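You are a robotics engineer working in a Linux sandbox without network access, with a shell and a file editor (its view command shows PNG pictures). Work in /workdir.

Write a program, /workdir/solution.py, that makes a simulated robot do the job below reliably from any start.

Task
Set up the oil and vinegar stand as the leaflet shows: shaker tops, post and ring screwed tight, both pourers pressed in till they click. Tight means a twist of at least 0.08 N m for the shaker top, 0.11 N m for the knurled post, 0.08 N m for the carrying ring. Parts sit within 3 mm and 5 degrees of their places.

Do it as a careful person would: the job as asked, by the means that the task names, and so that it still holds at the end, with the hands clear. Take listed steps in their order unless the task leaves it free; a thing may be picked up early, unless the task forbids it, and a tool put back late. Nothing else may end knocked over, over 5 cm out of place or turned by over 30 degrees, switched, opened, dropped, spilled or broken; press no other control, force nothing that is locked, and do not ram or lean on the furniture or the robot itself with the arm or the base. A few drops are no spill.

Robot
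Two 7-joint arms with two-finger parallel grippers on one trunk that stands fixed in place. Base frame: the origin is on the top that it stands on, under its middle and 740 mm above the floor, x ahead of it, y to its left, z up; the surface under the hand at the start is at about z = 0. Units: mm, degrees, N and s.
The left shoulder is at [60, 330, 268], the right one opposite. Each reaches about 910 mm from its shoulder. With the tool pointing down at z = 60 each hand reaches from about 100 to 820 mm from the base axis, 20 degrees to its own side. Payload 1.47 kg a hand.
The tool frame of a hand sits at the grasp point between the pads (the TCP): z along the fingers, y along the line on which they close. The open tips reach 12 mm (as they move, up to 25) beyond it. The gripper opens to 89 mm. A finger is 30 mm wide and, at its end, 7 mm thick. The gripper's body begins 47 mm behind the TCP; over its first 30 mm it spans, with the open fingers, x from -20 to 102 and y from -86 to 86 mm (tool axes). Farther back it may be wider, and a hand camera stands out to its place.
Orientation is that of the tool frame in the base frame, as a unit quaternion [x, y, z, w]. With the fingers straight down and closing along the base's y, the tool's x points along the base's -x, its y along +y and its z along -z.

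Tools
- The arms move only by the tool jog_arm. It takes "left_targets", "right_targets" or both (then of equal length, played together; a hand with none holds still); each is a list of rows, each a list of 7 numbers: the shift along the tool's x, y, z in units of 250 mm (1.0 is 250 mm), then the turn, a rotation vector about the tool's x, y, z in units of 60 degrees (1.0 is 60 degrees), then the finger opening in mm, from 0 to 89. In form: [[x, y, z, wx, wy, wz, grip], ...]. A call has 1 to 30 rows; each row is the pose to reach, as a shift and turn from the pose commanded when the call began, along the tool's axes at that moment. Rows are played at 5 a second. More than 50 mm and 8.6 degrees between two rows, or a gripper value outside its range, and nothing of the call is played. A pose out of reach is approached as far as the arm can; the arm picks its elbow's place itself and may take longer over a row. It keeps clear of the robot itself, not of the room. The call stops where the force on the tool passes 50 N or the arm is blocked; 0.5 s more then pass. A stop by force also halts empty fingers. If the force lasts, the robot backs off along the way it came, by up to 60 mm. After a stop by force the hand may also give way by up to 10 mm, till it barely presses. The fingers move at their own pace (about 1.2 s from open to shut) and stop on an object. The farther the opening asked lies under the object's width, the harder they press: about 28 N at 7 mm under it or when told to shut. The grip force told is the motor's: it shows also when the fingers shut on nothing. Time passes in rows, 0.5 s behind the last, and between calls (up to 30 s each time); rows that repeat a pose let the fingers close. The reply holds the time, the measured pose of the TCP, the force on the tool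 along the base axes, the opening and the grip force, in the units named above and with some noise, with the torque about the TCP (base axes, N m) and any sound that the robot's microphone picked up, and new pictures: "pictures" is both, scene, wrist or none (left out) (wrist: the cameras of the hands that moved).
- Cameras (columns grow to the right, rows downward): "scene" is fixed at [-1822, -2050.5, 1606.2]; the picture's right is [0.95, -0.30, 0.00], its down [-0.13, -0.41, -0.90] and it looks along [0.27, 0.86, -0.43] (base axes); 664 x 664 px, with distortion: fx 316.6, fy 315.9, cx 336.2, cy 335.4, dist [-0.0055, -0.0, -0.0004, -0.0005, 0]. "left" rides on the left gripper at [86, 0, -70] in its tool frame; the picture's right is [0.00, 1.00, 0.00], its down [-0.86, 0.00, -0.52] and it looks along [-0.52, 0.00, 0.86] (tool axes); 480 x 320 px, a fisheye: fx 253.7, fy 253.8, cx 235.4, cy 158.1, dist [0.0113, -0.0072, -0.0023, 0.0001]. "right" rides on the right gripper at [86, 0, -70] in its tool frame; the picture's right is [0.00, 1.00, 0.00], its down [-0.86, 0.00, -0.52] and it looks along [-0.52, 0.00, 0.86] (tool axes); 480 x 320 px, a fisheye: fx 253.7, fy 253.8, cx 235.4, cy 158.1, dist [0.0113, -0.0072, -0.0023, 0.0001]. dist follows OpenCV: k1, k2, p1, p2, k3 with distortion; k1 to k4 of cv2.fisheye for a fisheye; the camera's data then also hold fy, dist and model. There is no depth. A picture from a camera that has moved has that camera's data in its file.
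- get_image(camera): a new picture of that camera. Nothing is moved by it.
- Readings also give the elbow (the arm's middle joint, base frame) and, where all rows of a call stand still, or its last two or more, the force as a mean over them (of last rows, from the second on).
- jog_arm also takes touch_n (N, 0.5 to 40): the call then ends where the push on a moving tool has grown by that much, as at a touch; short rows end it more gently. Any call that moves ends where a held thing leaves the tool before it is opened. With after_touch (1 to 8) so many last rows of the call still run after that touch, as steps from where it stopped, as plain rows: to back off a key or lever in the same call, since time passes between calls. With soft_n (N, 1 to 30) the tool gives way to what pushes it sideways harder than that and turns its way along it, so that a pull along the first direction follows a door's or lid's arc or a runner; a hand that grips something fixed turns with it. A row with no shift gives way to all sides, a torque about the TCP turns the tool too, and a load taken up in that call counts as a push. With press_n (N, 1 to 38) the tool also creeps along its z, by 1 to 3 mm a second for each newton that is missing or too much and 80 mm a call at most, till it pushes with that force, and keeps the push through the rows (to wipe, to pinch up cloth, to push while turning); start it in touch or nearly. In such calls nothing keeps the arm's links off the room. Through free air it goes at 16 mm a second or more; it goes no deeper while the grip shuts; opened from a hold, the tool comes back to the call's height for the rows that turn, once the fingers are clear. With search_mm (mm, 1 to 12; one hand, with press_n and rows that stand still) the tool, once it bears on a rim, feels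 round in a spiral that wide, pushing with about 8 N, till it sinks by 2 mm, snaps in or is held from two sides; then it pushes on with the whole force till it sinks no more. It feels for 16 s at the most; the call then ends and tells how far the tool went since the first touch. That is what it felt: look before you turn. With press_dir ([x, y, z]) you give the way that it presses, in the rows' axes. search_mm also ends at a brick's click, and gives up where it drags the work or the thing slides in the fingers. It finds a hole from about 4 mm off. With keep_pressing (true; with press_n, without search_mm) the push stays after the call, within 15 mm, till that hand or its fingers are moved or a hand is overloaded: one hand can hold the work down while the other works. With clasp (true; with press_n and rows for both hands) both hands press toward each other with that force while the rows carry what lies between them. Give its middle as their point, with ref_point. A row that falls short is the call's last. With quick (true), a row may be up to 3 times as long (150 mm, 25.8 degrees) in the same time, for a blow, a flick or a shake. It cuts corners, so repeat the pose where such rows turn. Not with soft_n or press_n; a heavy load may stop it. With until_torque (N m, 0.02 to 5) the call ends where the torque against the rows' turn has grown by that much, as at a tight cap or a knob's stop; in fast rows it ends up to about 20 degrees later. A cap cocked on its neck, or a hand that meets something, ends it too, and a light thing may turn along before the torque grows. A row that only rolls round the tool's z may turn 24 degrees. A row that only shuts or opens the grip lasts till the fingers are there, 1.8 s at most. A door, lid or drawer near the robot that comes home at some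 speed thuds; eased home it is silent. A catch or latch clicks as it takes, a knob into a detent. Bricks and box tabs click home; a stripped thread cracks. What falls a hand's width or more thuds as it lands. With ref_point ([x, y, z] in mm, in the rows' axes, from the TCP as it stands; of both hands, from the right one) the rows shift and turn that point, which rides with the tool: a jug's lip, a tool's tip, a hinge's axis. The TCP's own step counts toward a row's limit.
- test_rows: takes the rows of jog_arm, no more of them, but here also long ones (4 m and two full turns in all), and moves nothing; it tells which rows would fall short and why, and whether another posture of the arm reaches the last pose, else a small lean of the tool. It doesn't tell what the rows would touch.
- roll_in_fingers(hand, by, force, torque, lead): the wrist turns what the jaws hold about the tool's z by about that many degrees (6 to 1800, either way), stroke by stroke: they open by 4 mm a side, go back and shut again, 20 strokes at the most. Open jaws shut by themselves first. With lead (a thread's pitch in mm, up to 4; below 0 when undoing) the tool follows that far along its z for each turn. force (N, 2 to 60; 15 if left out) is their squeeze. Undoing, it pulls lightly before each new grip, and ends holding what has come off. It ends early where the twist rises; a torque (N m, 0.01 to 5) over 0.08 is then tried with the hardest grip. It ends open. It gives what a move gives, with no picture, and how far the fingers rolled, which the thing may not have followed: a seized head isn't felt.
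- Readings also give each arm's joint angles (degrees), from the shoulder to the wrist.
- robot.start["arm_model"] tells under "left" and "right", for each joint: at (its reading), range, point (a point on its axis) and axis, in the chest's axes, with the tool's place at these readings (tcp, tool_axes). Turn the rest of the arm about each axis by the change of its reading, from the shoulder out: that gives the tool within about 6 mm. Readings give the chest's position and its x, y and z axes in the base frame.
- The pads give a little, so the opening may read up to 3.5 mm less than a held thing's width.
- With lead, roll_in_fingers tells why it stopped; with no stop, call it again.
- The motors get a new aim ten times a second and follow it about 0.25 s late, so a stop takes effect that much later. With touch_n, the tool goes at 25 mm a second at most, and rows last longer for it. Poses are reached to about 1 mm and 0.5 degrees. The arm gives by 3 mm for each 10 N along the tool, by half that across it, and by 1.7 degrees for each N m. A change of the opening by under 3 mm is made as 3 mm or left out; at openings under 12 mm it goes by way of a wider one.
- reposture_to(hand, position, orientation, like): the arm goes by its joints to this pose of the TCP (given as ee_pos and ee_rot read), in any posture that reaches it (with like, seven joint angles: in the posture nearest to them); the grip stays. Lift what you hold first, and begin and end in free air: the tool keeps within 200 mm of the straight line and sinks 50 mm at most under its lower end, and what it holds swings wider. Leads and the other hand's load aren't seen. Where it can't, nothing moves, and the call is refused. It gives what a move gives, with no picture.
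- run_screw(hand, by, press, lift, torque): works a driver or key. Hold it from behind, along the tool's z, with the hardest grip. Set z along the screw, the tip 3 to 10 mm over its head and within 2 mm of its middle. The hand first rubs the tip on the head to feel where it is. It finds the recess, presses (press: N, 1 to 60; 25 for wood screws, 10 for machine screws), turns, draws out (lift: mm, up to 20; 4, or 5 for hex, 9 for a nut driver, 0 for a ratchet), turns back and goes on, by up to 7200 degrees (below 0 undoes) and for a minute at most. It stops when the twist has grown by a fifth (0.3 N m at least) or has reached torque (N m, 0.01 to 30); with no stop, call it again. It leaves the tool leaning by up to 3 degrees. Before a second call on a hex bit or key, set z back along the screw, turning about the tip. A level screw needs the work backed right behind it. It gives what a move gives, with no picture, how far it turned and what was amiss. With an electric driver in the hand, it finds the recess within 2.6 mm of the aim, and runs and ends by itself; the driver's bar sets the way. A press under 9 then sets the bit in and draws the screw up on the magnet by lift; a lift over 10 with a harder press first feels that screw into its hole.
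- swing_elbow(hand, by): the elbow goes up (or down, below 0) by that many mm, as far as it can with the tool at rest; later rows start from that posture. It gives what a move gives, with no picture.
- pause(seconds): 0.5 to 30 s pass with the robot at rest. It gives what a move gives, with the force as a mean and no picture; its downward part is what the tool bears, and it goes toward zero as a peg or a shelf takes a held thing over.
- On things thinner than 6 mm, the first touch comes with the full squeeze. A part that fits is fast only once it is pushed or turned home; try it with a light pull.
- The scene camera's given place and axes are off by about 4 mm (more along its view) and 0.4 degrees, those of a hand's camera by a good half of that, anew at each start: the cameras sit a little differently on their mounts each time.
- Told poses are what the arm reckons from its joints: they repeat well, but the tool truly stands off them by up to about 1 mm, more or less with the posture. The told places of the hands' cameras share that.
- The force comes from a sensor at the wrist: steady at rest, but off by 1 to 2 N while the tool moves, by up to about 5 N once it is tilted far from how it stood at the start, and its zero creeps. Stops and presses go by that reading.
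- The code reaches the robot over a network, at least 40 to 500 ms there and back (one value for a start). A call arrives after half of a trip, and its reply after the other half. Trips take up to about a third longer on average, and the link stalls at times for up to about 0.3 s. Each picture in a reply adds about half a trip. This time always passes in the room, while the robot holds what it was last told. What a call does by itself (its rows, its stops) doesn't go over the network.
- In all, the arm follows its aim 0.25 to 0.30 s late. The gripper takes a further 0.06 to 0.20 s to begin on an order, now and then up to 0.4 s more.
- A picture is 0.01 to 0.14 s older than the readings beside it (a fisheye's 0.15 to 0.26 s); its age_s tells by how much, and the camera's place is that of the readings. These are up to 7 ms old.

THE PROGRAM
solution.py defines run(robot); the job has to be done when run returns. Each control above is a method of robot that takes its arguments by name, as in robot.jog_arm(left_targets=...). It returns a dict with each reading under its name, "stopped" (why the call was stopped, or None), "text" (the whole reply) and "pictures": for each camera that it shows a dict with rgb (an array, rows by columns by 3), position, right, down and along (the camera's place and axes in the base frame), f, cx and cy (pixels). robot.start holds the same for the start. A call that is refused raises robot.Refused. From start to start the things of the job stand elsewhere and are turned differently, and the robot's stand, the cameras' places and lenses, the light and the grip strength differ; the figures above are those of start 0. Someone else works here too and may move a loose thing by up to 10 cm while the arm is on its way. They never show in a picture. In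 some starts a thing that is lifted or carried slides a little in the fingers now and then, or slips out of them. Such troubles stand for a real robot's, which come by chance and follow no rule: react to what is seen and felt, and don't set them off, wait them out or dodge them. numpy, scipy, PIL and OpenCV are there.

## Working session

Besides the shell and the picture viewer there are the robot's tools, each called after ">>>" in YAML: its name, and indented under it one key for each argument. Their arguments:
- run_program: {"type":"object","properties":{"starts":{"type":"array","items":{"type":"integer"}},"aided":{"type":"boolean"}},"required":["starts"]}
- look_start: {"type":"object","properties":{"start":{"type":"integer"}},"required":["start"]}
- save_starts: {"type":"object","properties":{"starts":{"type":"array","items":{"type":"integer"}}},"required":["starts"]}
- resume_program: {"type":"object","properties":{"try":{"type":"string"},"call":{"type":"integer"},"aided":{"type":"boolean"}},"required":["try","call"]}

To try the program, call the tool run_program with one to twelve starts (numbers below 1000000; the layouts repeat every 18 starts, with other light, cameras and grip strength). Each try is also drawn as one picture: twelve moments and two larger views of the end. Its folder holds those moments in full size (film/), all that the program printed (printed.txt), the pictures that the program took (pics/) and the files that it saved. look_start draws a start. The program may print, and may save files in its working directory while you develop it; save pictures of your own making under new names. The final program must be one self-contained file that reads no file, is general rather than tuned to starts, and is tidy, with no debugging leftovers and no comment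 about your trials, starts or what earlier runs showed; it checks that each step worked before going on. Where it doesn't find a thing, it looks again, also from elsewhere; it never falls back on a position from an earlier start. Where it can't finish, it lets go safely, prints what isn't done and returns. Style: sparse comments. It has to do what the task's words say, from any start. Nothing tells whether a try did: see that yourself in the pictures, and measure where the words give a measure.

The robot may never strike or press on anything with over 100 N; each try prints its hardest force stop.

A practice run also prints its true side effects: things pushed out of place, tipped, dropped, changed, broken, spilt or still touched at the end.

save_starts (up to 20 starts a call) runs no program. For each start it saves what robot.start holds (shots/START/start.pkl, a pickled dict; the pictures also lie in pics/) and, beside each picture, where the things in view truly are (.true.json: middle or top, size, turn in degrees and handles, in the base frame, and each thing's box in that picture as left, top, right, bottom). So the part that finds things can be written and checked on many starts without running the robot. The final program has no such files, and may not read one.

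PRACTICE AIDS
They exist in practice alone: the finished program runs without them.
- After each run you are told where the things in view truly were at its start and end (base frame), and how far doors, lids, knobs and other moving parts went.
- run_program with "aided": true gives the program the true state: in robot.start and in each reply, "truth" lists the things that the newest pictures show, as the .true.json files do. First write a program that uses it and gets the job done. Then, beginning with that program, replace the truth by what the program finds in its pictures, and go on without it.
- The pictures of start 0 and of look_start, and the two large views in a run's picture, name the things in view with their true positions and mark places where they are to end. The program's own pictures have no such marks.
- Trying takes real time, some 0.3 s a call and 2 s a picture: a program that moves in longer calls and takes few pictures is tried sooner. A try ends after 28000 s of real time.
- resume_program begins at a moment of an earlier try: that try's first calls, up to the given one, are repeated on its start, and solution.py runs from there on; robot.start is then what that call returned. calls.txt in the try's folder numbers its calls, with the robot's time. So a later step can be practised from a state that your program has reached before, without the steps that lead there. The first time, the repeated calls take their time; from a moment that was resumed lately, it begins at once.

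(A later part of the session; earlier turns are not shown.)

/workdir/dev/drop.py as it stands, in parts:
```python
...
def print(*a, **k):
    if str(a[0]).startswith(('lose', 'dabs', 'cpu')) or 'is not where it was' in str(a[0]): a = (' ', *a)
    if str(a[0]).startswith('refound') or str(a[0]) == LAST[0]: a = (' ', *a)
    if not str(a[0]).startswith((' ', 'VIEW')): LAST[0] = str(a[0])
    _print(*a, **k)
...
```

```bash
cd /workdir && cat src/f_cell.py; cat dev/drop.py dev/story.sh dev/cases.py dev/recases.py; cat /tmp/sub.py
```

```text
# ---------------------------------------------------------------- getting about

HOVER, RISE, DRAG, APART = 60, 25, 30, 128
Plan = namedtuple('Plan', 'cost arm pose joints opening hold')


class Cell:
    """The arms, what stands round them, and the ways between. While things are missing, the hands keep above a floor
    as high as these."""

    def __init__(self, robot):
        self.readings = dict(robot.start)
        self.arms = [Arm(robot, side, self.readings) for side in HANDS]
        feet = [drum(r, 0, z, WHITE, arm.base[0] + x, arm.base[1])
                for arm in self.arms for x, r, z in ((0, 67, 18), (0, 52, 215), (-80, 26, 70))]
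        self.trunk = Thing('trunk', MAST + feet, at())
        self.things, self.last_places = [], []
        self.floor = self.doubt = 0
        self.table = None
        self.walls = np.array([[0, 1, 0, 480], [0, -1, 0, 480], [-.707, .707, 0, 580], [-.707, -.707, 0, 580]])

    def found(self):
        return [thing for thing in self.things if thing.pose is not None]

    def on_table(self, points, margin=0, front=FRONT):
        if self.table is None:
            return length(points - [300, 0, 0]) < 400 - margin
        x, y, _ = np.moveaxis(apply(inv(self.table), points), -1, 0)
        return np.min([640 - np.abs(x), y - front, WALL - y, points[..., 0] + 130], 0) > margin

    def assembly(self, base):
        """The base and all that rides on it as one thing, and the found things that are no part of that."""
        places = {thing: place for thing in self.things if (place := thing.place_on(base)) is not None}
        whole = base
        if len(places) > 1:
            whole = Thing(base.name, np.vstack([t.solids + np.r_[p[:3, 3], [0] * 6] for t, p in places.items()]), base.pose)
        return whole, [thing for thing in self.found() if thing not in places]

    def ground(self, without):
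        return Ground([self.trunk, *(thing for thing in self.assembly(without)[1] if not isinstance(thing.host, Arm))])

    def other(self, arm):
        return self.arms[arm is self.arms[0]]

    def gaps(self, arm, q, opening, load=None, other=None):
        """The free space round the arm, and round what it holds, for each row of joint angles."""
        centres, radii = arm.balls(q, opening, load)
        d = np.minimum((centres @ self.walls[:, :3].T + self.walls[:, 3]).min(-1), centres[..., 2] - self.floor)
        d += 8 * ((radii < 4) & (d > 4))
        for thing in [self.trunk, *self.found(), *self.last_places]:
            if thing is not arm.load:
                d = np.minimum(d, thing.distance(centres))
        theirs = self.other(arm).links((self.other(arm).joints if other is None else other)[None])
        axis = np.vstack([theirs[1][0, :-2], self.other(arm).points[1], apply(theirs[0], UP * [[0], [-90], [-170]])[0]])
        d = np.minimum(d, cdist(centres.reshape(-1, 3), axis).min(1).reshape(d.shape) - APART)
        return (d - radii * np.where(radii > 15, 1.12, 1)).min(1)

    def set_table(self, plinth):
        """Takes the table to lie in line with the stand, with the wall behind, and finds each arm a rest out of the way."""
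        self.table, inward = plinth, -plinth[:3, 1]
        self.walls = np.r_[inward, WALL - inward @ plinth[:3, 3]][None]
        q = np.array([[q1, *fold] for q1 in range(-90, 31, 10) for fold in (FOLDED[1:], (-14, 0, 88, 0, 106, 0))], float)
        for arm in self.arms:
            merit = np.minimum(length(arm.forward(q)[0][:, :2, 3] - plinth[:2, 3]), 520) - np.abs(q[:, 0]) + 2 * q[:, 1]
            arm.parked = q[np.argmax(merit + 20 * np.minimum(self.gaps(arm, q, OPEN, other=FOLDED), 35))]

    def route(self, arm, goal):
        """Joint waypoints to the goal, from a roadmap whose edges are checked only when a shortest way uses them."""
        ends, load = np.array([arm.joints, goal]), arm.load_balls()
        poses = arm.forward(ends)[0]
        tight = self.gaps(arm, ends, arm.width, load) - 1
        shifts = [at(z=z) @ poses @ at(z=-back) for z, back in ((40, 0), (90, 0), (150, 0), (240, 0), (0, 70), (90, 70))]
        near, ok = arm.solve(np.array(shifts), np.tile(ends, (len(shifts), 1)))
        near = near[ok]

        def clear(q):
            away = np.abs(q[:, None] - ends).max(-1)
            ok = self.gaps(arm, q, arm.width, load) >= np.minimum((tight + margin / 35 * away).min(1), margin)
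            return ok & (arm.spill_angle(q) < arm.spill_angle(ends).max() + 20)

        def free(a, b):
            q = np.linspace(a, b, int(np.abs(b - a).max() / 1.5) + 2)
            between_ends = np.abs(q[:, None] - ends).max(-1).min(1) > 15
            return not arm.shuns(q[between_ends]).any() and clear(q[1::7]).all() and clear(q).all()

        for spread, margin in ((12, 22), (30, 22), (20, 14), (50, 14), (20, 7), (50, 7)):
            mixed = ends[0] + RNG.uniform(-.3, 1.3, (120, 1)).clip(0, 1) * (ends[1] - ends[0])
            mixed += spread * RNG.normal([0, -.5, 0, -.3, 0, 0, 0], [1, 1, 0, 1, 1, 1, 1], (120, 7))
            extra = np.vstack([near, arm.levelled(mixed[arm.allows(mixed)])])
            nodes = np.vstack([ends, extra[clear(extra) & ~arm.shuns(extra)]])
            hands = arm.forward(nodes)[0][:, :3, 3]
            cost = cdist(nodes, nodes, 'chebyshev') + cdist(hands, hands) / 5 + 20
            checked = set()
            for _ in range(400):
                total, after = dijkstra(cost, indices=1, return_predecessors=True)
                if np.isinf(total[0]):
                    break
                path = [0]
                while path[-1] != 1:
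                    path.append(after[path[-1]])
                for i, j in zip(path, path[1:]):
                    if (i, j) not in checked and not free(nodes[i], nodes[j]):
                        cost[i, j] = cost[j, i] = 0
                        break
                    checked.add((i, j))
                else:
                    return nodes[path]
        arm.failed = np.vstack([arm.failed, goal])
        raise Trouble(f'no free way for the {arm.side} arm')

    def travel(self, arm, goal):
        path = self.route(arm, goal)
        for a, b in zip(path, path[1:]):
            for parts in range(1, 9):
                q = np.linspace(a, b, 2 * parts + 1)
                hands = arm.forward(q)[0][:, :3, 3]
                if length(hands[1::2] - (hands[:-1:2] + hands[2::2]) / 2).max() < 35 and np.abs(q[2] - q[0]).max() < 150:
                    break
            for stop in q[2::2] if np.abs(b - a).max() > .5 else ():
                arm.repose(stop)

    def rise(self, arm):
        """Lifts the hand straight up above the floor; where it cannot get so high, the floor is lowered to it."""
        poses = at(z=np.arange(0, 260, 20)) @ arm.aim
        q, ok = arm.solve(poses, arm.joints)
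        gaps = self.gaps(arm, q, arm.width, arm.load_balls()).clip(max=10)
        steps = np.argmin(np.r_[(np.diff(gaps) > 1) & ok[1:], False])
        self.floor = np.clip(self.floor + gaps[steps], 0, self.floor)
        if steps:
            arm.straight(poses[steps])

    def take_turn(self, arm, goal):
        """Brings the arm to the goal, once the other one is out of the way."""
        other = self.other(arm)
        if other.load is None and np.abs(other.joints - other.parked).max() > 5:
            self.travel(other, other.parked)
        self.travel(arm, goal)

    def rate(self, arm, poses, starts, opening):
        """Joint angles at the starts, and the cost of the straight ways from there to the poses."""
        q, ok = arm.solve(poses)
        begin = q.copy()
        begin[ok], reached = arm.solve(starts[ok], q[ok])
        ok[ok] = reached & (np.abs(begin - q)[ok].max(1) < 40)
        cost = np.full(len(q), np.inf)
        if ok.any():
            gaps = [self.gaps(arm, (q + k * (begin - q))[ok], opening, other=self.other(arm).parked) for k in (0, .3, .6, 1)]
            gap = np.minimum(np.min(gaps, 0), gaps[-1] - 4)
            slack = np.minimum(q[ok] - arm.limits[:, 0], arm.limits[:, 1] - q[ok]).min(1).clip(0, q[ok, 3] - 20)
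            cost[ok] = np.where(gap > 1, 60 / np.maximum(gap, 1), np.inf) + 20 / (slack + 2)
        cost[arm.shuns(begin) | arm.shuns(q)] += 20
        return begin, cost + np.abs(begin - arm.joints).max(1) / 80 + self.doubt * RNG.random(len(q))

    def pick_options(self, arm, part, hold, ground):
        """For each pitch, the best way to take the part, with the finger tips kept off the ground."""
        slides, last_resort = [0] if hold is part.holds[0] else [0, -5, 5, -10, 10], 8 * (hold.width > 50)
        tip = tip_reach(hold.width)
        pitch, slide, roll = (a.reshape(-1, len(part.rolls)) for a in np.meshgrid(hold.pitches, slides, part.rolls))
        poses = part.pose @ hold.spot @ pointing_down(roll, pitch)
        poses = poses @ at(x=slide + hold.shift * np.sin(np.radians(pitch)), z=hold.depth - tip)
        corners = np.array([[x, y * (hold.width / 2 + 7), tip] for x in (-15, 15) for y in (-1, 1)])
        back = (1.5 + ground.depth(apply(poses, corners)).max(-1)).clip(0) / np.maximum(-poses[..., 2, 2], .1)
        poses, ok = poses @ at(z=-back), (back < hold.depth - 2.2) & (poses[..., 2, 2] < .1)
        best = {}
        for spare, extra in ((26, 0), (11, 4)):
            q, cost = np.zeros(ok.shape + (7,)), np.full(ok.shape, np.inf)
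            q[ok], cost[ok] = self.rate(arm, poses[ok], poses[ok] @ at(z=-HOVER), hold.width + spare)
            cost += extra + last_resort + np.abs(slide) / 3 + angle_between(poses[..., :3, 2], -UP) / 8
            for i, j in enumerate(cost.argmin(1)):
                if cost[i, j] < (best[i].cost if i in best else np.inf):
                    best[i] = Plan(cost[i, j], arm, poses[i, j], q[i, j], hold.width + spare, hold)
        return list(best.values())

    def plan_place(self, arm, part, seats, held, hold):
        """The best of the seats for a part that the tool holds at the pose held, in the part's frame."""
        poses, opening = seats @ held, hold.width + 10
        q, cost = self.rate(arm, poses, at(z=part.overlap + RISE) @ poses, opening)
        ok = np.isfinite(cost)
        cost[ok] += self.rate(arm, poses[ok], poses[ok] @ at(z=-HOVER), opening)[1]
        cost += isinstance(part, Ring) * 8 * (np.abs(seats[:, :3, 0] @ seats[0, :3, 0]) < .99)
        i = cost.argmin()
        return Plan(cost[i] / 2, arm, poses[i], q[i], opening, hold)

    def plan_pick(self, part, seats, holds):
        """The cheapest grasp that also serves to put the part on one of the seats."""
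        ground = self.ground(part)
        plans = [pick._replace(cost=pick.cost + self.plan_place(arm, part, seats, inv(part.pose) @ pick.pose, hold).cost)
                 for arm in self.arms for hold in holds for pick in self.pick_options(arm, part, hold, ground)]
        return min((plan for plan in plans if plan.cost < 70), key=lambda plan: plan.cost, default=None)

    def free_spots(self, part, rests, n=1500):
        """Places on the table well away from all else, the nearest first: for each, the part's poses in one of the rests."""
        poses = frame(RNG.uniform([100, -550, 0], [700, 550, 0], (n, 3))) @ rot_z(RNG.uniform(0, 360, n)) @ RNG.choice(rests, n)
        points = apply(poses, part.skin[::4])
        room = np.min([thing.distance(points) for thing in [self.trunk, *self.found()] if thing is not part], (0, 2))
        room *= (self.on_table(points, 90) & (apply(inv(self.table), points)[..., 1] < 220)).all(1)
        cost = length(points.mean(1) - part.middle) + 200 * RNG.random(n) - 30 * room.clip(0, 50)
        return poses[np.argsort(cost)[:30], None] @ rot_z(part.rolls - part.rolls[0])

    def resting_places(self, arm):
        """Poses in which to set the load down the same way up as it was taken, or at worst with the same slant."""
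        part, taken = arm.load, arm.load.taken
        slanted = at(*-taken[:2, 3], 12 - apply(taken, part.skin)[:, 2].min()) @ taken
        for rest in min(part.rests, key=lambda rest: abs(rest[2, 2] - taken[2, 2])), slanted:
            stops = np.vstack(self.free_spots(part, [rest]))
            if np.isfinite(self.plan_place(arm, part, stops, inv(arm.grasp), arm.hold).cost):
                break
        return stops

    def plan_detour(self, part, seats):
        """A grasp and a place on the table from which the part is easier to fit."""
        start, fallback = part.pose, None
        for stops in self.free_spots(part, part.rests[:1] if part.spills else part.rests[isinstance(part, Post):]):
            plan = self.plan_pick(part, stops, part.holds)
            if plan:
                part.pose = stops[0]
                onward = self.plan_pick(part, seats, part.holds[:1])
                part.pose = start
                if onward and onward.cost < 35:
                    return plan, stops
                if not fallback or stops[0, 2, 2] > fallback[1][0, 2, 2]:
                    fallback = plan, stops
        return fallback or (None, None)

    def plan_drag(self, part, n=300):
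        """Where to set the shut finger tips on the part, and the shift that draws it into the open."""
        ground, points, shifts = self.ground(part), apply(part.pose, part.skin), DRAG * round_about(DRAG, 8)
        swept = points + shifts[:, None, None] * np.linspace(.2, 1, 5)[:, None, None]
        beside = swept[:, -1:] + 22 * round_about(22, 10)[:, None]
        crowding = 5 * np.mean(ground.depth(swept) > 3, (1, 2)) + np.mean(ground.depth(beside) > 3, (1, 2))
        shift = frame(shifts[np.argmin(crowding + .02 * RNG.random(len(shifts)))])
        shell = np.vstack(apply(part.pose, part.shell))
        crest = shell[shell[:, 2] > shell[:, 2].max() - 2].mean(0) - .1 * shift[:3, 3]
        poses = frame(crest, RNG.normal(0, [20, 20, 0], (n, 3))) @ pointing_down(RNG.uniform(0, 360, n))
        lowest_edge = -np.clip(8 * poses[:, 2, :2], -1, 1) * [12, 4]
        poses = at(z=9) @ poses @ at(*-lowest_edge.T, -tip_reach(0))
        plans = []
        for arm in self.arms:
            (q, cost), (_, onward) = (self.rate(arm, each, each @ at(z=-HOVER), 0) for each in (poses, shift @ poses))
            cost += onward + angle_between(poses[:, :3, 2], -UP) - np.abs(poses[:, :3, 0] @ shift[:3, 3]) / 2
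            plans.append(Plan(cost.min(), arm, poses[cost.argmin()], q[cost.argmin()], 0, None))
        return min(plans, key=lambda plan: plan.cost), shift

    def plan_strokes(self, grip, opening, least):
        """The arm with the widest free range of rolls about a grip from above; these rolls, and their joints."""
        plans = []
        for arm in self.arms:
            rolls = np.arange(0, 360, 6.)
            poses = grip @ rot_z(rolls)
            q, cost = self.rate(arm, poses, poses @ at(z=-HOVER), opening)
            free = np.isfinite(cost) & (cost <= max(25, cost.min() + 8) + self.doubt)
            joined = free & np.roll(free, 1) & (np.abs(q - np.roll(q, 1, 0)).max(1) < 20)
            for first in np.nonzero(free & ~joined)[0]:
                n = np.argmin(np.roll(joined, -first - 1)) + 1
                busy = np.abs(arm.joints - arm.parked).max() > 5
                if 6 * n > least:
                    plans.append((n * (2 if busy else 1), arm, rolls[first] + 6 * np.arange(n), np.roll(q, -first, 0)[:n]))
        if not plans:
            raise Trouble('no room to turn the hand')
        return max(plans, key=lambda plan: plan[0])[1:]



_bring = Job.bring_over
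DROP = dict(at=None); FIRST = [0, 3, 3, 6]
def bring_over(self, arm, seats):
    r = _bring(self, arm, seats); part = arm.load
    if 'rng' not in DROP:
        DROP['rng'] = np.random.default_rng(int(abs(self.plinth.pose[0, 3] * 100))); DROP['first'] = FIRST[DROP['rng'].integers(len(FIRST))]
    if self.stops is None and not getattr(part, 'dropped', False) and self.parts.index(part) >= DROP['first'] and self.parts.index(part) not in (2, 8):
        part.dropped = True
        arm.straight(at(*DROP['rng'].normal(0, 9, 2), 5) @ arm.aim)
        err = self.sight.lose(part); arm.load = None; arm.set_grip(arm.width + 14)
        DROP['at'], DROP['part'] = NV[0], part; print('  DROP', part.name)
        raise Trouble('  dropped')
    return r
Job.bring_over = bring_over
_look = Sight.look
def look(self, arm):
    if DROP['at'] is not None:
        if DROP['part'].host is DROP['part'].base: print('RECOVERED', DROP['part'].name, NV[0] - DROP['at']); DROP['at'] = None
        elif NV[0] > DROP['at'] + 40: print('GIVE UP', DROP['part'].name, [(t['centre'], t['tilt']) for t in TRUTH if DROP['part'].name in t['name']]); raise Done()
    return _look(self, arm)
Sight.look = look
class Done(Exception): pass
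_jr = Job.run
def jrun(self):
    try: _jr(self)
    except Done: pass
Job.run = jrun
_print = print
def print(*a, **k):
    if str(a[0]).startswith(('lose', 'dabs', 'cpu')) or 'is not where it was' in str(a[0]): a = (' ', *a)
    if str(a[0]).startswith('refound') or str(a[0]) == LAST[0]: a = (' ', *a)
    if not str(a[0]).startswith((' ', 'VIEW')): LAST[0] = str(a[0])
    _print(*a, **k)
LAST = ['']
CAP = 1300
#!/bin/bash
# story.sh RUN FROM TO KEY
awk "/^VIEW $2 /,/^VIEW $3 /" /workdir/runs/$1/log.txt | awk -v k="$4" '/^VIEW/{v=$2; next} /^    (cal|fit)/{ if ($0 ~ "fit " k) {last=$0; lv=v}; next} /^  [0-9]+ [lr] /{next} { if (last!="") print lv, last; last=""; print v, $0 }' | sed -E 's/moved \[[^]]*\] \[[^]]*\]//; s/\.0\b//g; s/ +/ /g' | cut -c1-150 | grep -v "is not where it was"
exec(open('/workdir/dev/c84.py').read())
def case(run, ns, state=None):
    job, v = setup(run, state or ns[0]); cell = job.cell
    part = [t for t in job.parts if t.pose is None][0]; part.handled = True
    part.last_seen = (part.base.pose @ part.seat @ at(z=40))[:3, 3]
    vs = views(run, ns)
    ts = [t for v in vs for t in v.truth if part.name in t['name']]
    known = [t.middle for t in cell.found()]
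    t = max(ts, key=lambda t: min(length(t['centre'] - k) for k in known))
    return job, part, vs, (np.array(t['centre']), t['tilt'])
def c84(ns):
    job, part, get, n = case84(); P = np.load('/tmp/P84.npy')
    return job, part, [get(i) for i in ns], (apply(P, (part.low + part.high)[None] / 2)[0], 52)
CASES = [lambda: case('062_start1', [38, 39, 41, 42, 43, 44]), lambda: case('062_start1', range(45, 51)), lambda: case('062_start4', [16, 17, 18, 19]),
         lambda: case('062_start5', [23, 24, 29, 30, 31, 32]), lambda: case('062_start5', range(33, 39)), lambda: c84(range(0, 6)), lambda: c84(range(8, 14))]
exec(open('/workdir/dev/cases.py').read())
CASES += [lambda: case('062_start5', [23, 24, *range(29, 46)]), lambda: c84(range(20, 32)), lambda: case('062_start1', range(53, 65))]
for i, c in enumerate(CASES):
    if len(sys.argv) > 1 and str(i) not in sys.argv: continue
    job, part, vs, (C, tilt) = c(); t0 = time.time()
    for n, v in enumerate(vs):
        v.evidence = Evidence(v, job.cell.found()); job.sight.study(v)
        if part.pose is not None: break
    if part.pose is None: print(i, part.name, 'MISSING', n + 1, '%.0fs' % (time.time() - t0)); continue
    print(i, part.name, '@', n + 1, 'err %.0f tilt %.0f/%d' % (length(part.middle - C), angle_between(part.pose[:3, 2], UP), tilt), '%.0fs' % (time.time() - t0), end=' ')
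    seats = job.seats(part); p = job.cell.plan_pick(part, seats, part.holds[:1]); print('direct', p and round(p.cost), end=' ')
    p, stops = job.cell.plan_detour(part, seats); print('detour', p and (round(p.cost), round(stops[0, 2, 2], 2)))
def sub(f, a, b, n=1):
    f = '/workdir/' + f
    s = open(f).read(); assert s.count(a) >= 1, (f, a); assert n == 0 or s.count(a) == 1, ('many', f, a); open(f, 'w').write(s.replace(a, b))
```

```bash
cd /workdir && ls runs | tail -8; grep -n "VIEW\|DROP\|GIVE\|RECOV" runs/068_start12/log.txt | grep -v VIEW; dev/story.sh 068_start12 14 34 "shaker top" | head -70; cat dev/aid.py; cat dev/setup.py
```

```text
067_start8
067_start9
068_start11
068_start12
068_start6
068_start7
068_start8
068_start9
112:  DROP salt shaker
178:RECOVERED salt shaker 10
208:  DROP pepper shaker
247:  RECOVERED pepper shaker 5
317:  DROP shaker top
17 found block 17 0.73 [ 519.6 -216.9 10. ] 0 truth [519, -218, 10] -47 0 err [0.6 1.1 0. ]
17 found knurled post 17 0.78 [ 478.7 -172.7 74.7] 0 truth [478, -174, 75] -47 0 err [ 0.7 1.3 -0.3]
17 found carrying ring 17 0.72 [ 446.4 -423. 6.7] 98 truth [446, -424, 7] 39 98 err [ 0.4 1. -0.3]
18 fit shaker top 0.7 truth [348, -350, 9] -36 0 err [-0.3 -0.1 -0.7]
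19 lose salt shaker in bring_over [ 270.3 -107.6 95.1] truth [266, -92, 90] -135 0 err [ 4.3 -15.6 5.1]
19 DROP salt shaker
19 dropped
22 refound salt shaker 3 0.89 [ 271.1 -108.6 63.8] 1 truth [271, -108, 65] -135 0 err [ 0.1 -0.6 -1.2]
24 dab salt shaker h 3.4 fit 3.4
25 stopped in row 5 (left hand): the held thing left the tool; the commanded pose is now the measured one
25 lose salt shaker in back_off [ 203.6 -211.7 57.8] truth [202, -210, 29] -131 0 err [ 1.6 -1.7 28.8]
27 refound salt shaker 2 0.96 [ 194.2 -202.5 28.9] 0 truth [193, -203, 29] -157 0 err [ 1.2 0.5 -0.1]
29 dab salt shaker h 2.3 fit 0.4
29 RECOVERED salt shaker 10
32 lose pepper shaker in bring_over [ 316.7 -168.9 93.2] truth [330, -160, 89] 45 0 err [-13.3 -8.9 4.2]
32 DROP pepper shaker
32 dropped


# ======== dev aid
import pickle, time, traceback
np.set_printoptions(precision=1, suppress=True, linewidth=250)
import builtins
LOG = open('log.txt', 'w')
def print(*a, **k):
    builtins.print(*a, file=LOG, flush=True)
    if not str(a[0]).startswith((' ', 'VIEW', 'screwed')): builtins.print(NV[0], *[str(x)[-700:] for x in a])
FITS = []; TRUTH = []; NV = [0]; T0 = time.process_time()
_call = Arm.call
NC = [0]; CAP = 900
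def call(self, tool, **o):
    NC[0] += 1
    if NC[0] > CAP: raise RuntimeError('call cap')
    try: r = _call(self, tool, **o)
    except Trouble: print('  REFUSED', tool, np.round(self.joints), np.round(o.get('like', [])), np.round(o.get('position', []))); raise
    extra = {k: v for k, v in r.items() if not k.startswith(('left_', 'right_', 'chest', 'stopped', 'left joints', 'right joints')) and k not in ('text', 'pictures', 'truth', 'clock')}
    if tool != 'pause':
        rows = o.get(self.side + '_targets', [])
        print(f"  {r['clock']:.0f} {self.side[0]} {tool[:3]}{len(rows) or ''}", {k: v for k, v in o.items() if k in ('touch_n', 'until_torque', 'search_mm')} or '', self.pose[:3, 3], 'q', np.round(self.joints).astype(int), 'w', self.width, 'F', self.read('wrist_force'), 'Tz %.2f' % self.read('wrist_torque')[2], (r['stopped'] or '').replace('stopped in ', '')[:75], extra or '')
    return r
Arm.call = call
_take = Sight.take_in
def take_in(self, arm, p):
    v = _take(self, arm, p); v.truth = list(TRUTH); v.n = NV[0]
    import sys
    if sys._getframe(1).f_code.co_name != 'look': return v
    NV[0] += 1; v.n = NV[0]; why = sys._getframe(2).f_code.co_name; why = sys._getframe(3).f_code.co_name if why == 'look_round' else why
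    print('VIEW', v.n, why, arm.side, 'cpu %.0f' % (time.process_time() - T0))
    pickle.dump(dict(picture={**p, 'rgb': cv2.imencode('.png', p['rgb'])[1]}, pose=v.pose, tcp=arm.pose, side=arm.side, why=why, truth=v.truth, width=arm.width,
                     blockers=[(b.name, b.solids, b.pose) for b in v.blockers], things=[(t.name, t.pose, getattr(t.host, 'name', getattr(t.host, 'side', None))) for t in self.cell.things]), open(f'v{v.n:03d}.pkl', 'wb'))
    return v
Sight.take_in = take_in
def vs_truth(thing, truth):
    ts = [t for t in truth if thing.name in t['name']]
    if not ts: return ''
    t = min(ts, key=lambda t: length(t['centre'] - thing.middle)); return f"truth {t['centre']} {t['yaw']} {t['tilt']} err {thing.middle - t['centre'] if thing.name != 'leaflet' else (thing.pose - true_pose(t))[:3, 3]}"
_verify = Sight.verify
def verify(self, *a):
    QUIET[0] = True; r = _verify(self, *a); QUIET[0] = False; return r
Sight.verify = verify
_adopt = Sight.adopt
def adopt(self, thing, support, pose):
    r = _adopt(self, thing, support, pose)
    if r:
        msg = vs_truth(thing, [t for e in self.evidence[::-1] for t in e.view.truth]); u = round(support, 2)
        print('refound' if thing.handled else '  found', thing.name, len(self.evidence), u, thing.middle, np.round(angle_between(thing.pose[:3, 2], UP)), msg)
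        ts = [length(t['centre'] - thing.middle) for e in self.evidence for t in e.view.truth if thing.name in t['name']]
        if ts and min(ts) > (40 if thing.name == 'leaflet' else 8) and thing.name != 'plinth': print('BAD FIND', thing.name, u, thing.middle, msg)
    return r
Sight.adopt = adopt
_lower = Job.lower
def lower(self, arm, seat, *a):
    h = _lower(self, arm, seat, *a); print('  dab', arm.load.name, 'h %.1f' % h, 'fit %.1f' % (arm.load.pose - seat)[2, 3]); DAB[0] += 1; return h
Job.lower = lower
DAB = [0]
_dab = Job.dab_in
def dab_in(self, arm, *a):
    DAB[0] = 0
    try: _dab(self, arm, *a)
    finally:
        if DAB[0] > 1: print('dabs', arm.load.name, DAB[0])
Job.dab_in = dab_in
_lose = Sight.lose
def lose(self, thing):
    import sys
    print('lose', thing.name, 'in', sys._getframe(1).f_code.co_name, thing.middle, vs_truth(thing, TRUTH)); return _lose(self, thing)
Sight.lose = lose
_screw = Job.screw
def screw(self, part):
    try: _screw(self, part)
    finally: print('screwed', part.name, part.turned)
Job.screw = screw
_fit = fit
def fit(thing, views, sigma, pivot=None, others=()):
    if thing.name != 'fingers' and not QUIET[0]:
        FITS.append(dict(view=views[-1].n, name=thing.name, solids=thing.solids, before=thing.pose, sigma=sigma, pivot=pivot, others=[(o.name, o.pose) for o in others], held=isinstance(thing.host, Arm))); pickle.dump(FITS, open('fits.pkl', 'wb'))
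    before = thing.pose; u = _fit(thing, views, sigma, pivot, others); d = thing.pose @ inv(before)
    if thing.name == 'fingers': print('    cal', round(u, 2), thing.pose[:3, 3]); return u
    if not QUIET[0]:
        msg = vs_truth(thing, views[-1].truth)
        print('    fit', thing.name, round(u, 2), 'moved', thing.pose[:3, 3] - before[:3, 3], turn_of(d), msg)
    return u
QUIET = [False]
_run = run
def run(robot):
    _get = robot.get_image
    def get_image(**k):
        r = _get(**k); TRUTH[:] = r.get('truth') or []; return r
    robot.get_image = get_image
    try: _run(robot)
    except Exception: print(traceback.format_exc())
    print('cpu', time.process_time() - T0)
def true_pose(t):
    c, name = np.array(t['centre'], float), t['name']
    if 'leaflet' in name: return at(c[0], c[1], 0) @ rot_z(t['yaw']) @ Leaflet.rests[0]
    if t['tilt'] < 3 or not any(k in name for k in ('ring', 'pourer', 'bottle', 'shaker', 'post')):
        return at(c[0], c[1], t['foot_top_z'][0]) @ rot_z(t['yaw'])
    if 'ring' in name: return at(*c) @ rot_z(t['yaw'] - 90) @ rot_y(t['tilt']) @ rot_z(90) @ at(z=-28.3)
    return at(*c) @ rot_z(t['yaw'] + 180) @ rot_y(t['tilt']) @ at(z=-t['size'][2] / 2)
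exec(open('/workdir/dev/restudy.py').read().split("if __name__")[0])
def setup(run, n):
    job = job_for(int(run.split('start')[-1])); cell = job.cell
    v = views(run, [n])[0]
    for t, (_, P, h) in zip(cell.things, v.d['things']): t.pose = P
    for t, (_, P, h) in zip(cell.things, v.d['things']):
        if h not in (None, 'left', 'right') and P is not None: t.ride_on(t.base)
    cell.set_table(cell.things[0].pose)
    return job, v
```

```bash
cd /workdir && dev/story.sh 068_start12 43 60 "shaker top" | head -50; echo; dev/story.sh 068_start9 26 58 "salt shaker" | head -70
```

```text
43 fit shaker top 0.7 truth [264, -96, 77] 149 0 err [ 0.2 -0.4 -0.6]
43 screwed shaker top 543.3373471587848
45 fit shaker top 0.55 truth [329, -160, 110] -56 0 err [-1.4 0.4 -0.8]
45 lose shaker top in bring_over [ 332.8 -165.2 115.6] truth [329, -160, 110] -56 0 err [ 3.8 -5.2 5.6]
45 DROP shaker top
45 dropped
46 lose pourer in look [ 426.5 -238.8 11. ] truth [432, -285, 11] 86 90 err [-5.5 46.2 0. ]
47 found pourer 2 0.78 [ 430.1 -283.7 11. ] 90 truth [432, -285, 11] 86 90 err [-1.9 1.3 0. ]
47 refound shaker top 2 0.73 [ 455.9 -224.1 13.1] 23 truth [457, -225, 9] -93 180 err [-1.1 0.9 4.1]
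50 fit shaker top 0.67 truth [524, -368, 46] -115 91 err [-0.5 0.7 -0.5]
50 dab shaker top h 0.5 fit 0.5

28 refound salt shaker 3 0.85 [ 305. -136.8 48.9] 58 truth [305, -136, 49] 135 58 err [ 0. -0.8 -0.1]
30 fit salt shaker 0.66 truth [299, -131, 89] 135 0 err [ 2. -1.4 -8.1]
30 dab salt shaker h 15.4 fit 6.3
30 dab salt shaker h 15.6 fit 6.5
30 dab salt shaker h 15.3 fit 6.2
30 dab salt shaker h 15.4 fit 6.3
30 dab salt shaker h 15.2 fit 6
30 dab salt shaker h 15.6 fit 6.4
30 dab salt shaker h 15.5 fit 6.4
30 dab salt shaker h 15.2 fit 6.1
30 dab salt shaker h 14.9 fit 5.7
30 dab salt shaker h 15.3 fit 6.1
30 dab salt shaker h 14.3 fit 5.1
30 dab salt shaker h 15.4 fit 6.2
30 dab salt shaker h 15.3 fit 6.1
30 dab salt shaker h 17.9 fit 8.7
30 dabs salt shaker 14
30 the salt shaker met no seat
31 fit salt shaker 0.73 truth [299, -131, 89] 135 0 err [-0.3 -0.1 0. ]
31 dab salt shaker h 0.5 fit -0.2
31 RECOVERED salt shaker 6
32 fit salt shaker 0.67 truth [299, -131, 49] 136 0 err [-0.2 -0.4 -0.3]
34 lose pepper shaker in bring_over [ 344.4 -181. 94.3] truth [363, -195, 89] -135 0 err [-18.6 14. 5.3]
34 DROP pepper shaker
34 dropped
36 refound pepper shaker 2 0.67 [312.4 382.1 17. ] 90 truth [328, -164, 49] -135 56 err [-15.6 546.1 -32. ]
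36 BAD FIND pepper shaker 0.67 [312.4 382.1 17. ] truth [328, -164, 49] -135 56 err [-15.6 546.1 -32. ]
37 lose pepper shaker in look [312.4 382.1 17. ] truth [328, -164, 49] -135 56 err [-15.6 546.1 -32. ]
43 refound pepper shaker 6 0.8 [ 328. -164.9 46.9] 58 truth [328, -164, 49] -135 56 err [ 0. -0.9 -2.1]
45 dab pepper shaker h 0.6 fit 0.8
45 RECOVERED pepper shaker 11
48 fit salt shaker 0.33 truth [259, -293, 17] -24 90 err [ 38.8 162.2 31.5]
48 the salt shaker is not seen in its place
49 fit salt shaker 0.32 truth [259, -293, 17] -24 90 err [ 42.4 161.6 31.6]
49 the salt shaker is not seen in its place
50 fit salt shaker 0.38 truth [259, -293, 17] -24 90 err [ 41.7 161.4 31.8]
50 the salt shaker is not seen in its place
51 dab shaker top h -0.1 fit 1.6
51 lose shaker top in set_down [281.5 20.5 8.3] truth [282, 20, 39] 90 0 err [ -0.5 0.5 -30.7]
53 refound shaker top 2 0.97 [282.8 18.2 8.3] 0 truth [283, 18, 9] 89 0 err [-0.2 0.2 -0.7]
54 lose shaker top in pick [282.7 18.3 8.3] truth [283, 18, 9] 89 0 err [-0.3 0.3 -0.7]
56 refound shaker top 2 0.97 [243.8 95.4 8.3] 0 truth [243, 96, 9] 94 0 err [ 0.8 -0.6 -0.7]
```

```bash
cd /workdir && python - <<'E'
import pickle
for n in range(31,57):
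    d=pickle.load(open(f'runs/068_start9/v{n:03d}.pkl','rb'))
    print(n,d['why'],d['side'],[(t['name'][:6],t['centre'],t['tilt']) for t in d['truth'] if 'salt' in t['name'] or 'pepper' in t['name'] or 'plinth' in t['name'] or (n>50 and 'top' in t['name'])])
E
awk "/^VIEW 43 /,/^VIEW 48 /" runs/068_start9/log.txt | cut -c1-190; awk "/^VIEW 53 /,/^VIEW 55 /" runs/068_start9/log.txt | cut -c1-190
```

```text
31 look right [('salt s', [299.0, -131.0, 89.0], 0), ('pepper', [263.0, -248.0, 29.0], 0), ('marble', [357.0, -138.0, 20.0], 0)]
32 look right [('salt s', [299.0, -131.0, 49.0], 0), ('pepper', [263.0, -248.0, 29.0], 0), ('marble', [357.0, -138.0, 20.0], 0)]
33 look left [('salt s', [299.0, -131.0, 49.0], 0), ('pepper', [263.0, -248.0, 29.0], 0), ('marble', [357.0, -138.0, 20.0], 0)]
34 look left [('salt s', [299.0, -131.0, 49.0], 0), ('pepper', [363.0, -195.0, 89.0], 0), ('marble', [357.0, -138.0, 20.0], 0)]
35 look left [('salt s', [297.0, -130.0, 50.0], 8), ('pepper', [328.0, -164.0, 49.0], 56), ('marble', [357.0, -138.0, 20.0], 0)]
36 look left [('salt s', [297.0, -130.0, 50.0], 8), ('pepper', [328.0, -164.0, 49.0], 56), ('marble', [357.0, -138.0, 20.0], 0)]
37 look left [('salt s', [297.0, -130.0, 50.0], 8), ('pepper', [328.0, -164.0, 49.0], 56)]
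38 look left [('salt s', [297.0, -130.0, 50.0], 8), ('pepper', [328.0, -164.0, 49.0], 56)]
39 look left [('salt s', [297.0, -130.0, 50.0], 8), ('pepper', [328.0, -164.0, 49.0], 56)]
40 look left [('salt s', [297.0, -130.0, 50.0], 8), ('pepper', [328.0, -164.0, 49.0], 56)]
41 look left [('salt s', [297.0, -130.0, 50.0], 8), ('pepper', [328.0, -164.0, 49.0], 56), ('marble', [357.0, -138.0, 20.0], 0)]
42 look left [('salt s', [297.0, -130.0, 50.0], 8), ('pepper', [328.0, -164.0, 49.0], 56), ('marble', [357.0, -138.0, 20.0], 0)]
43 look left [('salt s', [297.0, -130.0, 50.0], 8), ('pepper', [328.0, -164.0, 49.0], 56), ('marble', [357.0, -138.0, 20.0], 0)]
44 look right [('salt s', [297.0, -130.0, 50.0], 8), ('pepper', [328.0, -164.0, 49.0], 56), ('marble', [357.0, -138.0, 20.0], 0)]
45 look right [('salt s', [346.0, -210.0, 129.0], 51), ('pepper', [364.0, -194.0, 89.0], 3), ('marble', [357.0, -138.0, 20.0], 0)]
46 look right [('salt s', [259.0, -293.0, 17.0], 90), ('pepper', [364.0, -195.0, 49.0], 0), ('marble', [357.0, -138.0, 20.0], 0)]
47 look right [('salt s', [259.0, -293.0, 17.0], 90), ('pepper', [364.0, -195.0, 49.0], 0), ('marble', [357.0, -138.0, 20.0], 0)]
48 look right [('salt s', [259.0, -293.0, 17.0], 90), ('pepper', [364.0, -195.0, 49.0], 0), ('marble', [357.0, -138.0, 20.0], 0)]
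49 look right [('salt s', [259.0, -293.0, 17.0], 90), ('pepper', [364.0, -195.0, 49.0], 0), ('marble', [357.0, -138.0, 20.0], 0)]
50 look right [('salt s', [259.0, -293.0, 17.0], 90), ('pepper', [364.0, -195.0, 49.0], 0), ('marble', [357.0, -138.0, 20.0], 0)]
51 look right [('salt s', [259.0, -293.0, 17.0], 90), ('pepper', [364.0, -195.0, 49.0], 0), ('shaker', [185.0, -172.0, 9.0], 0), ('shaker', [282.0, 20.0, 39.0], 0), ('marble', [357.0, -138.0, 20.0], 0)]
52 look right [('salt s', [259.0, -293.0, 17.0], 90), ('pepper', [364.0, -195.0, 49.0], 0), ('shaker', [185.0, -172.0, 9.0], 0), ('shaker', [283.0, 18.0, 9.0], 0), ('marble', [357.0, -138.0, 20.0], 0)]
53 look right [('salt s', [259.0, -293.0, 17.0], 90), ('pepper', [364.0, -195.0, 49.0], 0), ('shaker', [185.0, -172.0, 9.0], 0), ('shaker', [283.0, 18.0, 9.0], 0), ('marble', [357.0, -138.0, 20.0], 0)]
54 look right [('salt s', [259.0, -293.0, 17.0], 90), ('pepper', [364.0, -195.0, 49.0], 0), ('shaker', [185.0, -172.0, 9.0], 0), ('shaker', [283.0, 18.0, 9.0], 0), ('marble', [357.0, -138.0, 20.0], 0)]
55 look right [('salt s', [259.0, -293.0, 17.0], 90), ('pepper', [364.0, -195.0, 49.0], 0), ('shaker', [185.0, -172.0, 9.0], 0), ('shaker', [243.0, 96.0, 9.0], 0), ('marble', [357.0, -138.0, 20.0], 0)]
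56 look right [('salt s', [259.0, -293.0, 17.0], 90), ('pepper', [364.0, -195.0, 49.0], 0), ('shaker', [185.0, -172.0, 9.0], 0), ('shaker', [243.0, 96.0, 9.0], 0), ('marble', [357.0, -138.0, 20.0], 0)]
VIEW 43 look left cpu 69
  refound pepper shaker 6 0.8 [ 328.  -164.9   46.9] 58.0 truth [328.0, -164.0, 49.0] -135.0 56 err [ 0.  -0.9 -2.1]
  532 r jog1  [ 242.7 -645.   486.5] q [-59 -14  -1  88   0 106   0] w 60.1 F [ 0.1  0.5 -0.1] Tz -0.02  
  534 l rep  [434.9  94.3 376.7] q [ 32  -7   0 100   0  86  21] w 88.9 F [0.2 0.5 0.8] Tz -0.05  
  536 l rep  [418.3 267.2 487. ] q [ 10 -14   0  88   0 106   0] w 88.9 F [0.  0.5 0.3] Tz -0.05  
  538 r rep  [ 398.1 -516.1  361.8] q [-21 -15   0 111 -12  88  42] w 60.1 F [0.2 0.2 0.2] Tz -0.01  
  541 r rep  [ 428.5 -303.5  237.2] q [ 16 -17   1 134 -24  70  83] w 60.1 F [-0.1  0.1 -0.1] Tz -0.01  
  543 r rep  [ 296.7 -137.1  117.3] q [ 53 -18   3 157 -36  52 125] w 60.1 F [0.  0.2 0.6] Tz -0.02  
VIEW 44 look right cpu 72
    fit plinth 0.74 moved [-0.6 -0.4  0. ] [ 0.   0.  -0.1] truth [357.0, -138.0, 20.0] -45.0 0 err [-0.9  0.3 18.1]
    fit pepper shaker 0.89 moved [-1.2  0.7  0. ] [-0.   0.  -1.6] truth [328.0, -164.0, 49.0] -135.0 56 err [-0.7  0.3 -2.1]
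  548 r jog1  [ 301.7 -138.5  104.7] q [ 52 -15   3 157 -37  49 127] w 60.1 F [ 0.3 -0.1  0.1] Tz -0.02  
  551 r jog9 {'touch_n': 7} [ 316.6 -153.8   64.2] q [ 48  -8   1 158 -46  41 132] w 60.1 F [-0.1  0.   0. ] Tz 0.00  
  553 r jog1  [ 318.1 -152.7   65.7] q [ 48  -8   1 158 -46  41 132] w 34.1 F [2.4 1.3 0.9] Tz -0.04  
  555 r jog5  [ 317.4 -153.5   89.5] q [ 48 -13   1 158 -42  45 127] w 34.1 F [ 0.  -0.1 -1.7] Tz -0.01  
  556 r rep  [ 316.7 -153.5  129.3] q [ 50 -20   2 157 -36  52 121] w 34.1 F [ 0.2  0.2 -1.4] Tz -0.03  
  560 r rep  [ 367.8 -189.7  110.5] q [ 32   8  -2 127  -8  74 -11] w 34.1 F [ 0.   0.5 -1.6] Tz 0.02  
VIEW 45 look right cpu 73
    fit pepper shaker 0.66 moved [-1.1 -1.5 -0.2] [-3.1  3.  -0.1] truth [364.0, -194.0, 89.0] -45.0 3 err [-0.9 -1.3  0.2]
    fit pepper shaker 0.76 moved [-5.2 -5.6  3.2] [-2.9  2.6 -0.2] truth [364.0, -194.0, 89.0] -45.0 3 err [0.5 0.1 0.6]
    fit pepper shaker 0.71 moved [-5.4 -5.7 11.1] [-2.9  2.6 -0.2] truth [364.0, -194.0, 89.0] -45.0 3 err [ 0.3 -0.   0.5]
    fit pepper shaker 0.71 moved [ 0.3 -0.1  3.1] [-2.9  2.6 -0.2] truth [364.0, -194.0, 89.0] -45.0 3 err [ 0.3 -0.   0.5]
    fit pepper shaker 0.71 moved [ 0.2 -0.2 11. ] [-2.8  2.6 -0.2] truth [364.0, -194.0, 89.0] -45.0 3 err [ 0.2 -0.1  0.5]
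    fit pepper shaker 0.72 moved [5.7 5.3 3. ] [-2.9  2.7 -0.1] truth [364.0, -194.0, 89.0] -45.0 3 err [ 0.1 -0.3  0.5]
    fit pepper shaker 0.75 moved [ 5.6  5.1 10.9] [-2.9  2.7 -0.1] truth [364.0, -194.0, 89.0] -45.0 3 err [-0.  -0.4  0.4]
    fit plinth 0.65 moved [ 0.4 -0.7 -0.2] [ 0.  0. -0.] truth [357.0, -138.0, 20.0] -45.0 0 err [-0.5 -0.4 18.3]
    fit plinth 0.65 moved [ 0.4 -0.8 -0.3] [ 0.   0.  -0.1] truth [357.0, -138.0, 20.0] -45.0 0 err [-0.5 -0.5 18.2]
  565 r jog2  [ 365.9 -193.5   98.3] q [ 31   6  -3 132  -7  68 -12] w 34.1 F [ 0.2  0.5 -1.4] Tz 0.01  
  566 r jog2 {'touch_n': 7} [ 365.8 -193.4   91.2] q [ 31   7  -3 132  -7  67 -12] w 34.1 F [ 0.2  0.3 -1.4] Tz 0.00  
  571 r jog20 {'touch_n': 5} [ 366.  -193.    71.2] q [ 31  10  -2 133  -8  64 -12] w 34.1 F [0.  0.2 0.4] Tz 0.01 row 17 (right hand): the force on the tool changed by as much as was asked;
  dab pepper shaker h 0.6 fit 0.8
  572 r jog1  [ 365.9 -193.    71.2] q [ 31   9  -2 133  -8  63 -12] w 44.5 F [0.  0.3 0.2] Tz 0.01  
  574 r jog3  [ 383.8 -174.3  125.5] q [ 31   7  -2 125  -7  73 -12] w 44.5 F [0.  0.3 0.3] Tz 0.00  
RECOVERED pepper shaker 11
VIEW 46 look right cpu 74
    fit plinth 0.7 moved [ 0.3  0.4 -0.2] [0.  0.  0.4] truth [357.0, -138.0, 20.0] -45.0 0 err [-0.2 -0.  18.3]
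    fit pepper shaker 0.86 moved [-0.   0.1  0.1] [-0.1  0.  -0. ] truth [364.0, -195.0, 49.0] -45.0 0 err [-0.3 -0.6 -0.1]
  579 r jog1  [ 383.8 -174.5  125. ] q [ 31   7  -2 125  -7  73 -12] w 59.3 F [ 0.1  0.3 -0.1] Tz -0.01  
  581 r rep  [ 358.4 -288.5  162.1] q [ 10 -13  -1 140  -1  70 -18] w 59.3 F [0.2 0.4 0.1] Tz 0.01  
  583 r rep  [ 481.3 -474.    88.3] q [-17   8  -2 133   1  39 -56] w 59.3 F [0.4 0.3 0. ] Tz -0.01  
VIEW 47 look right cpu 75
    fit shaker top 0.75 moved [-0.3  0.5  0. ] [0. 0. 0.] truth [481.0, -475.0, 9.0] 1.0 0 err [ 0.1  0.2 -0.6]
  588 r jog1  [ 481.4 -474.4   73.8] q [-17  10  -2 133   1  37 -56] w 59.3 F [0.3 0.  0.2] Tz 0.00  
  591 r jog9 {'touch_n': 7} [ 481.3 -474.8   28.7] q [-17  16  -2 134   1  30 -56] w 59.3 F [0.3 0.  0.3] Tz -0.01  
  593 r jog1  [ 481.  -474.7   28.3] q [-17  16  -2 134   1  30 -56] w 32.8 F [0.1 0.2 0.5] Tz 0.00  
  595 r jog5  [ 481.  -474.7   53.6] q [-17  13  -2 134   1  34 -56] w 32.8 F [ 0.3  0.2 -0.1] Tz 0.00  
  598 r rep  [ 385.6 -229.3  144.7] q [ 14 -23   0 157  10  40 -31] w 32.8 F [ 0.2  0.4 -0.1] Tz 0.00  
  600 r rep  [ 299.6 -132.2  130.2] q [ 39 -23   0 157   0  46 -21] w 32.8 F [0.3 0.3 0.1] Tz 0.00  
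VIEW 48 look right cpu 75
VIEW 53 look right cpu 78
  refound shaker top 2 0.97 [282.8  18.2   8.3] 0.0 truth [283.0, 18.0, 9.0] 89.0 0 err [-0.2  0.2 -0.7]
  663 r jog1  [219.2 125.3 300.2] q [ 60   0  10 106   1  73 -28] w 58.8 F [0.3 0.4 0.2] Tz 0.00  
  665 r rep  [282.4  18.1  88.6] q [ 52   2   5 140   0  38 -21] w 58.8 F [ 0.3  0.2 -0.1] Tz 0.00  
VIEW 54 look right cpu 80
    fit plinth 0.92 moved [ 0.1 -1.3  0. ] [0. 0. 0.] truth [357.0, -138.0, 20.0] -45.0 0 err [ 0.9 -0.8 18.3]
    fit shaker top 0.68 moved [-0.1  0.   0. ] [0. 0. 0.] truth [283.0, 18.0, 9.0] 89.0 0 err [-0.3  0.3 -0.7]
    fit shaker top 0.69 moved [0.1 0.  0. ] [ 0.  0. -0.] truth [283.0, 18.0, 9.0] 89.0 0 err [-0.3  0.3 -0.7]
  669 r jog1  [282.9  18.1  73.7] q [ 52   5   5 140  -1  35 -21] w 58.8 F [0.2 0.2 0.2] Tz 0.00  
  672 r jog9 {'touch_n': 7} [283.1  17.9  28.4] q [ 56  12   1 141   0  27 -21] w 58.8 F [0.1 0.3 0.1] Tz 0.00  
  674 r jog1  [283.3  18.1  28.6] q [ 56  12   1 141   0  27 -21] w 0.0 F [0.3 0.4 0.2] Tz 0.00  
  lose shaker top in pick [282.7  18.3   8.3] truth [283.0, 18.0, 9.0] 89.0 0 err [-0.3  0.3 -0.7]
  the shaker top is not where it was
  680 r jog1  [283.3  18.1  28.6] q [ 56  12   1 141   0  27 -21] w 12.0 F [0.3 0.2 0.1] Tz 0.00  
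  681 r jog2  [282.5  18.   68.2] q [ 56   5   1 140   0  34 -22] w 12.0 F [ 0.1  0.4 -0.1] Tz -0.01  
  684 r jog1  [282.5  18.2  68.1] q [ 56   6   1 140   0  34 -22] w 88.9 F [0.2 0.4 0. ] Tz -0.01  
  686 r rep  [342.9  34.4 272.2] q [ 52  -6   0 118   0  64   0] w 88.9 F [0.2 0.6 0.7] Tz -0.01  
VIEW 55 look right cpu 81
```

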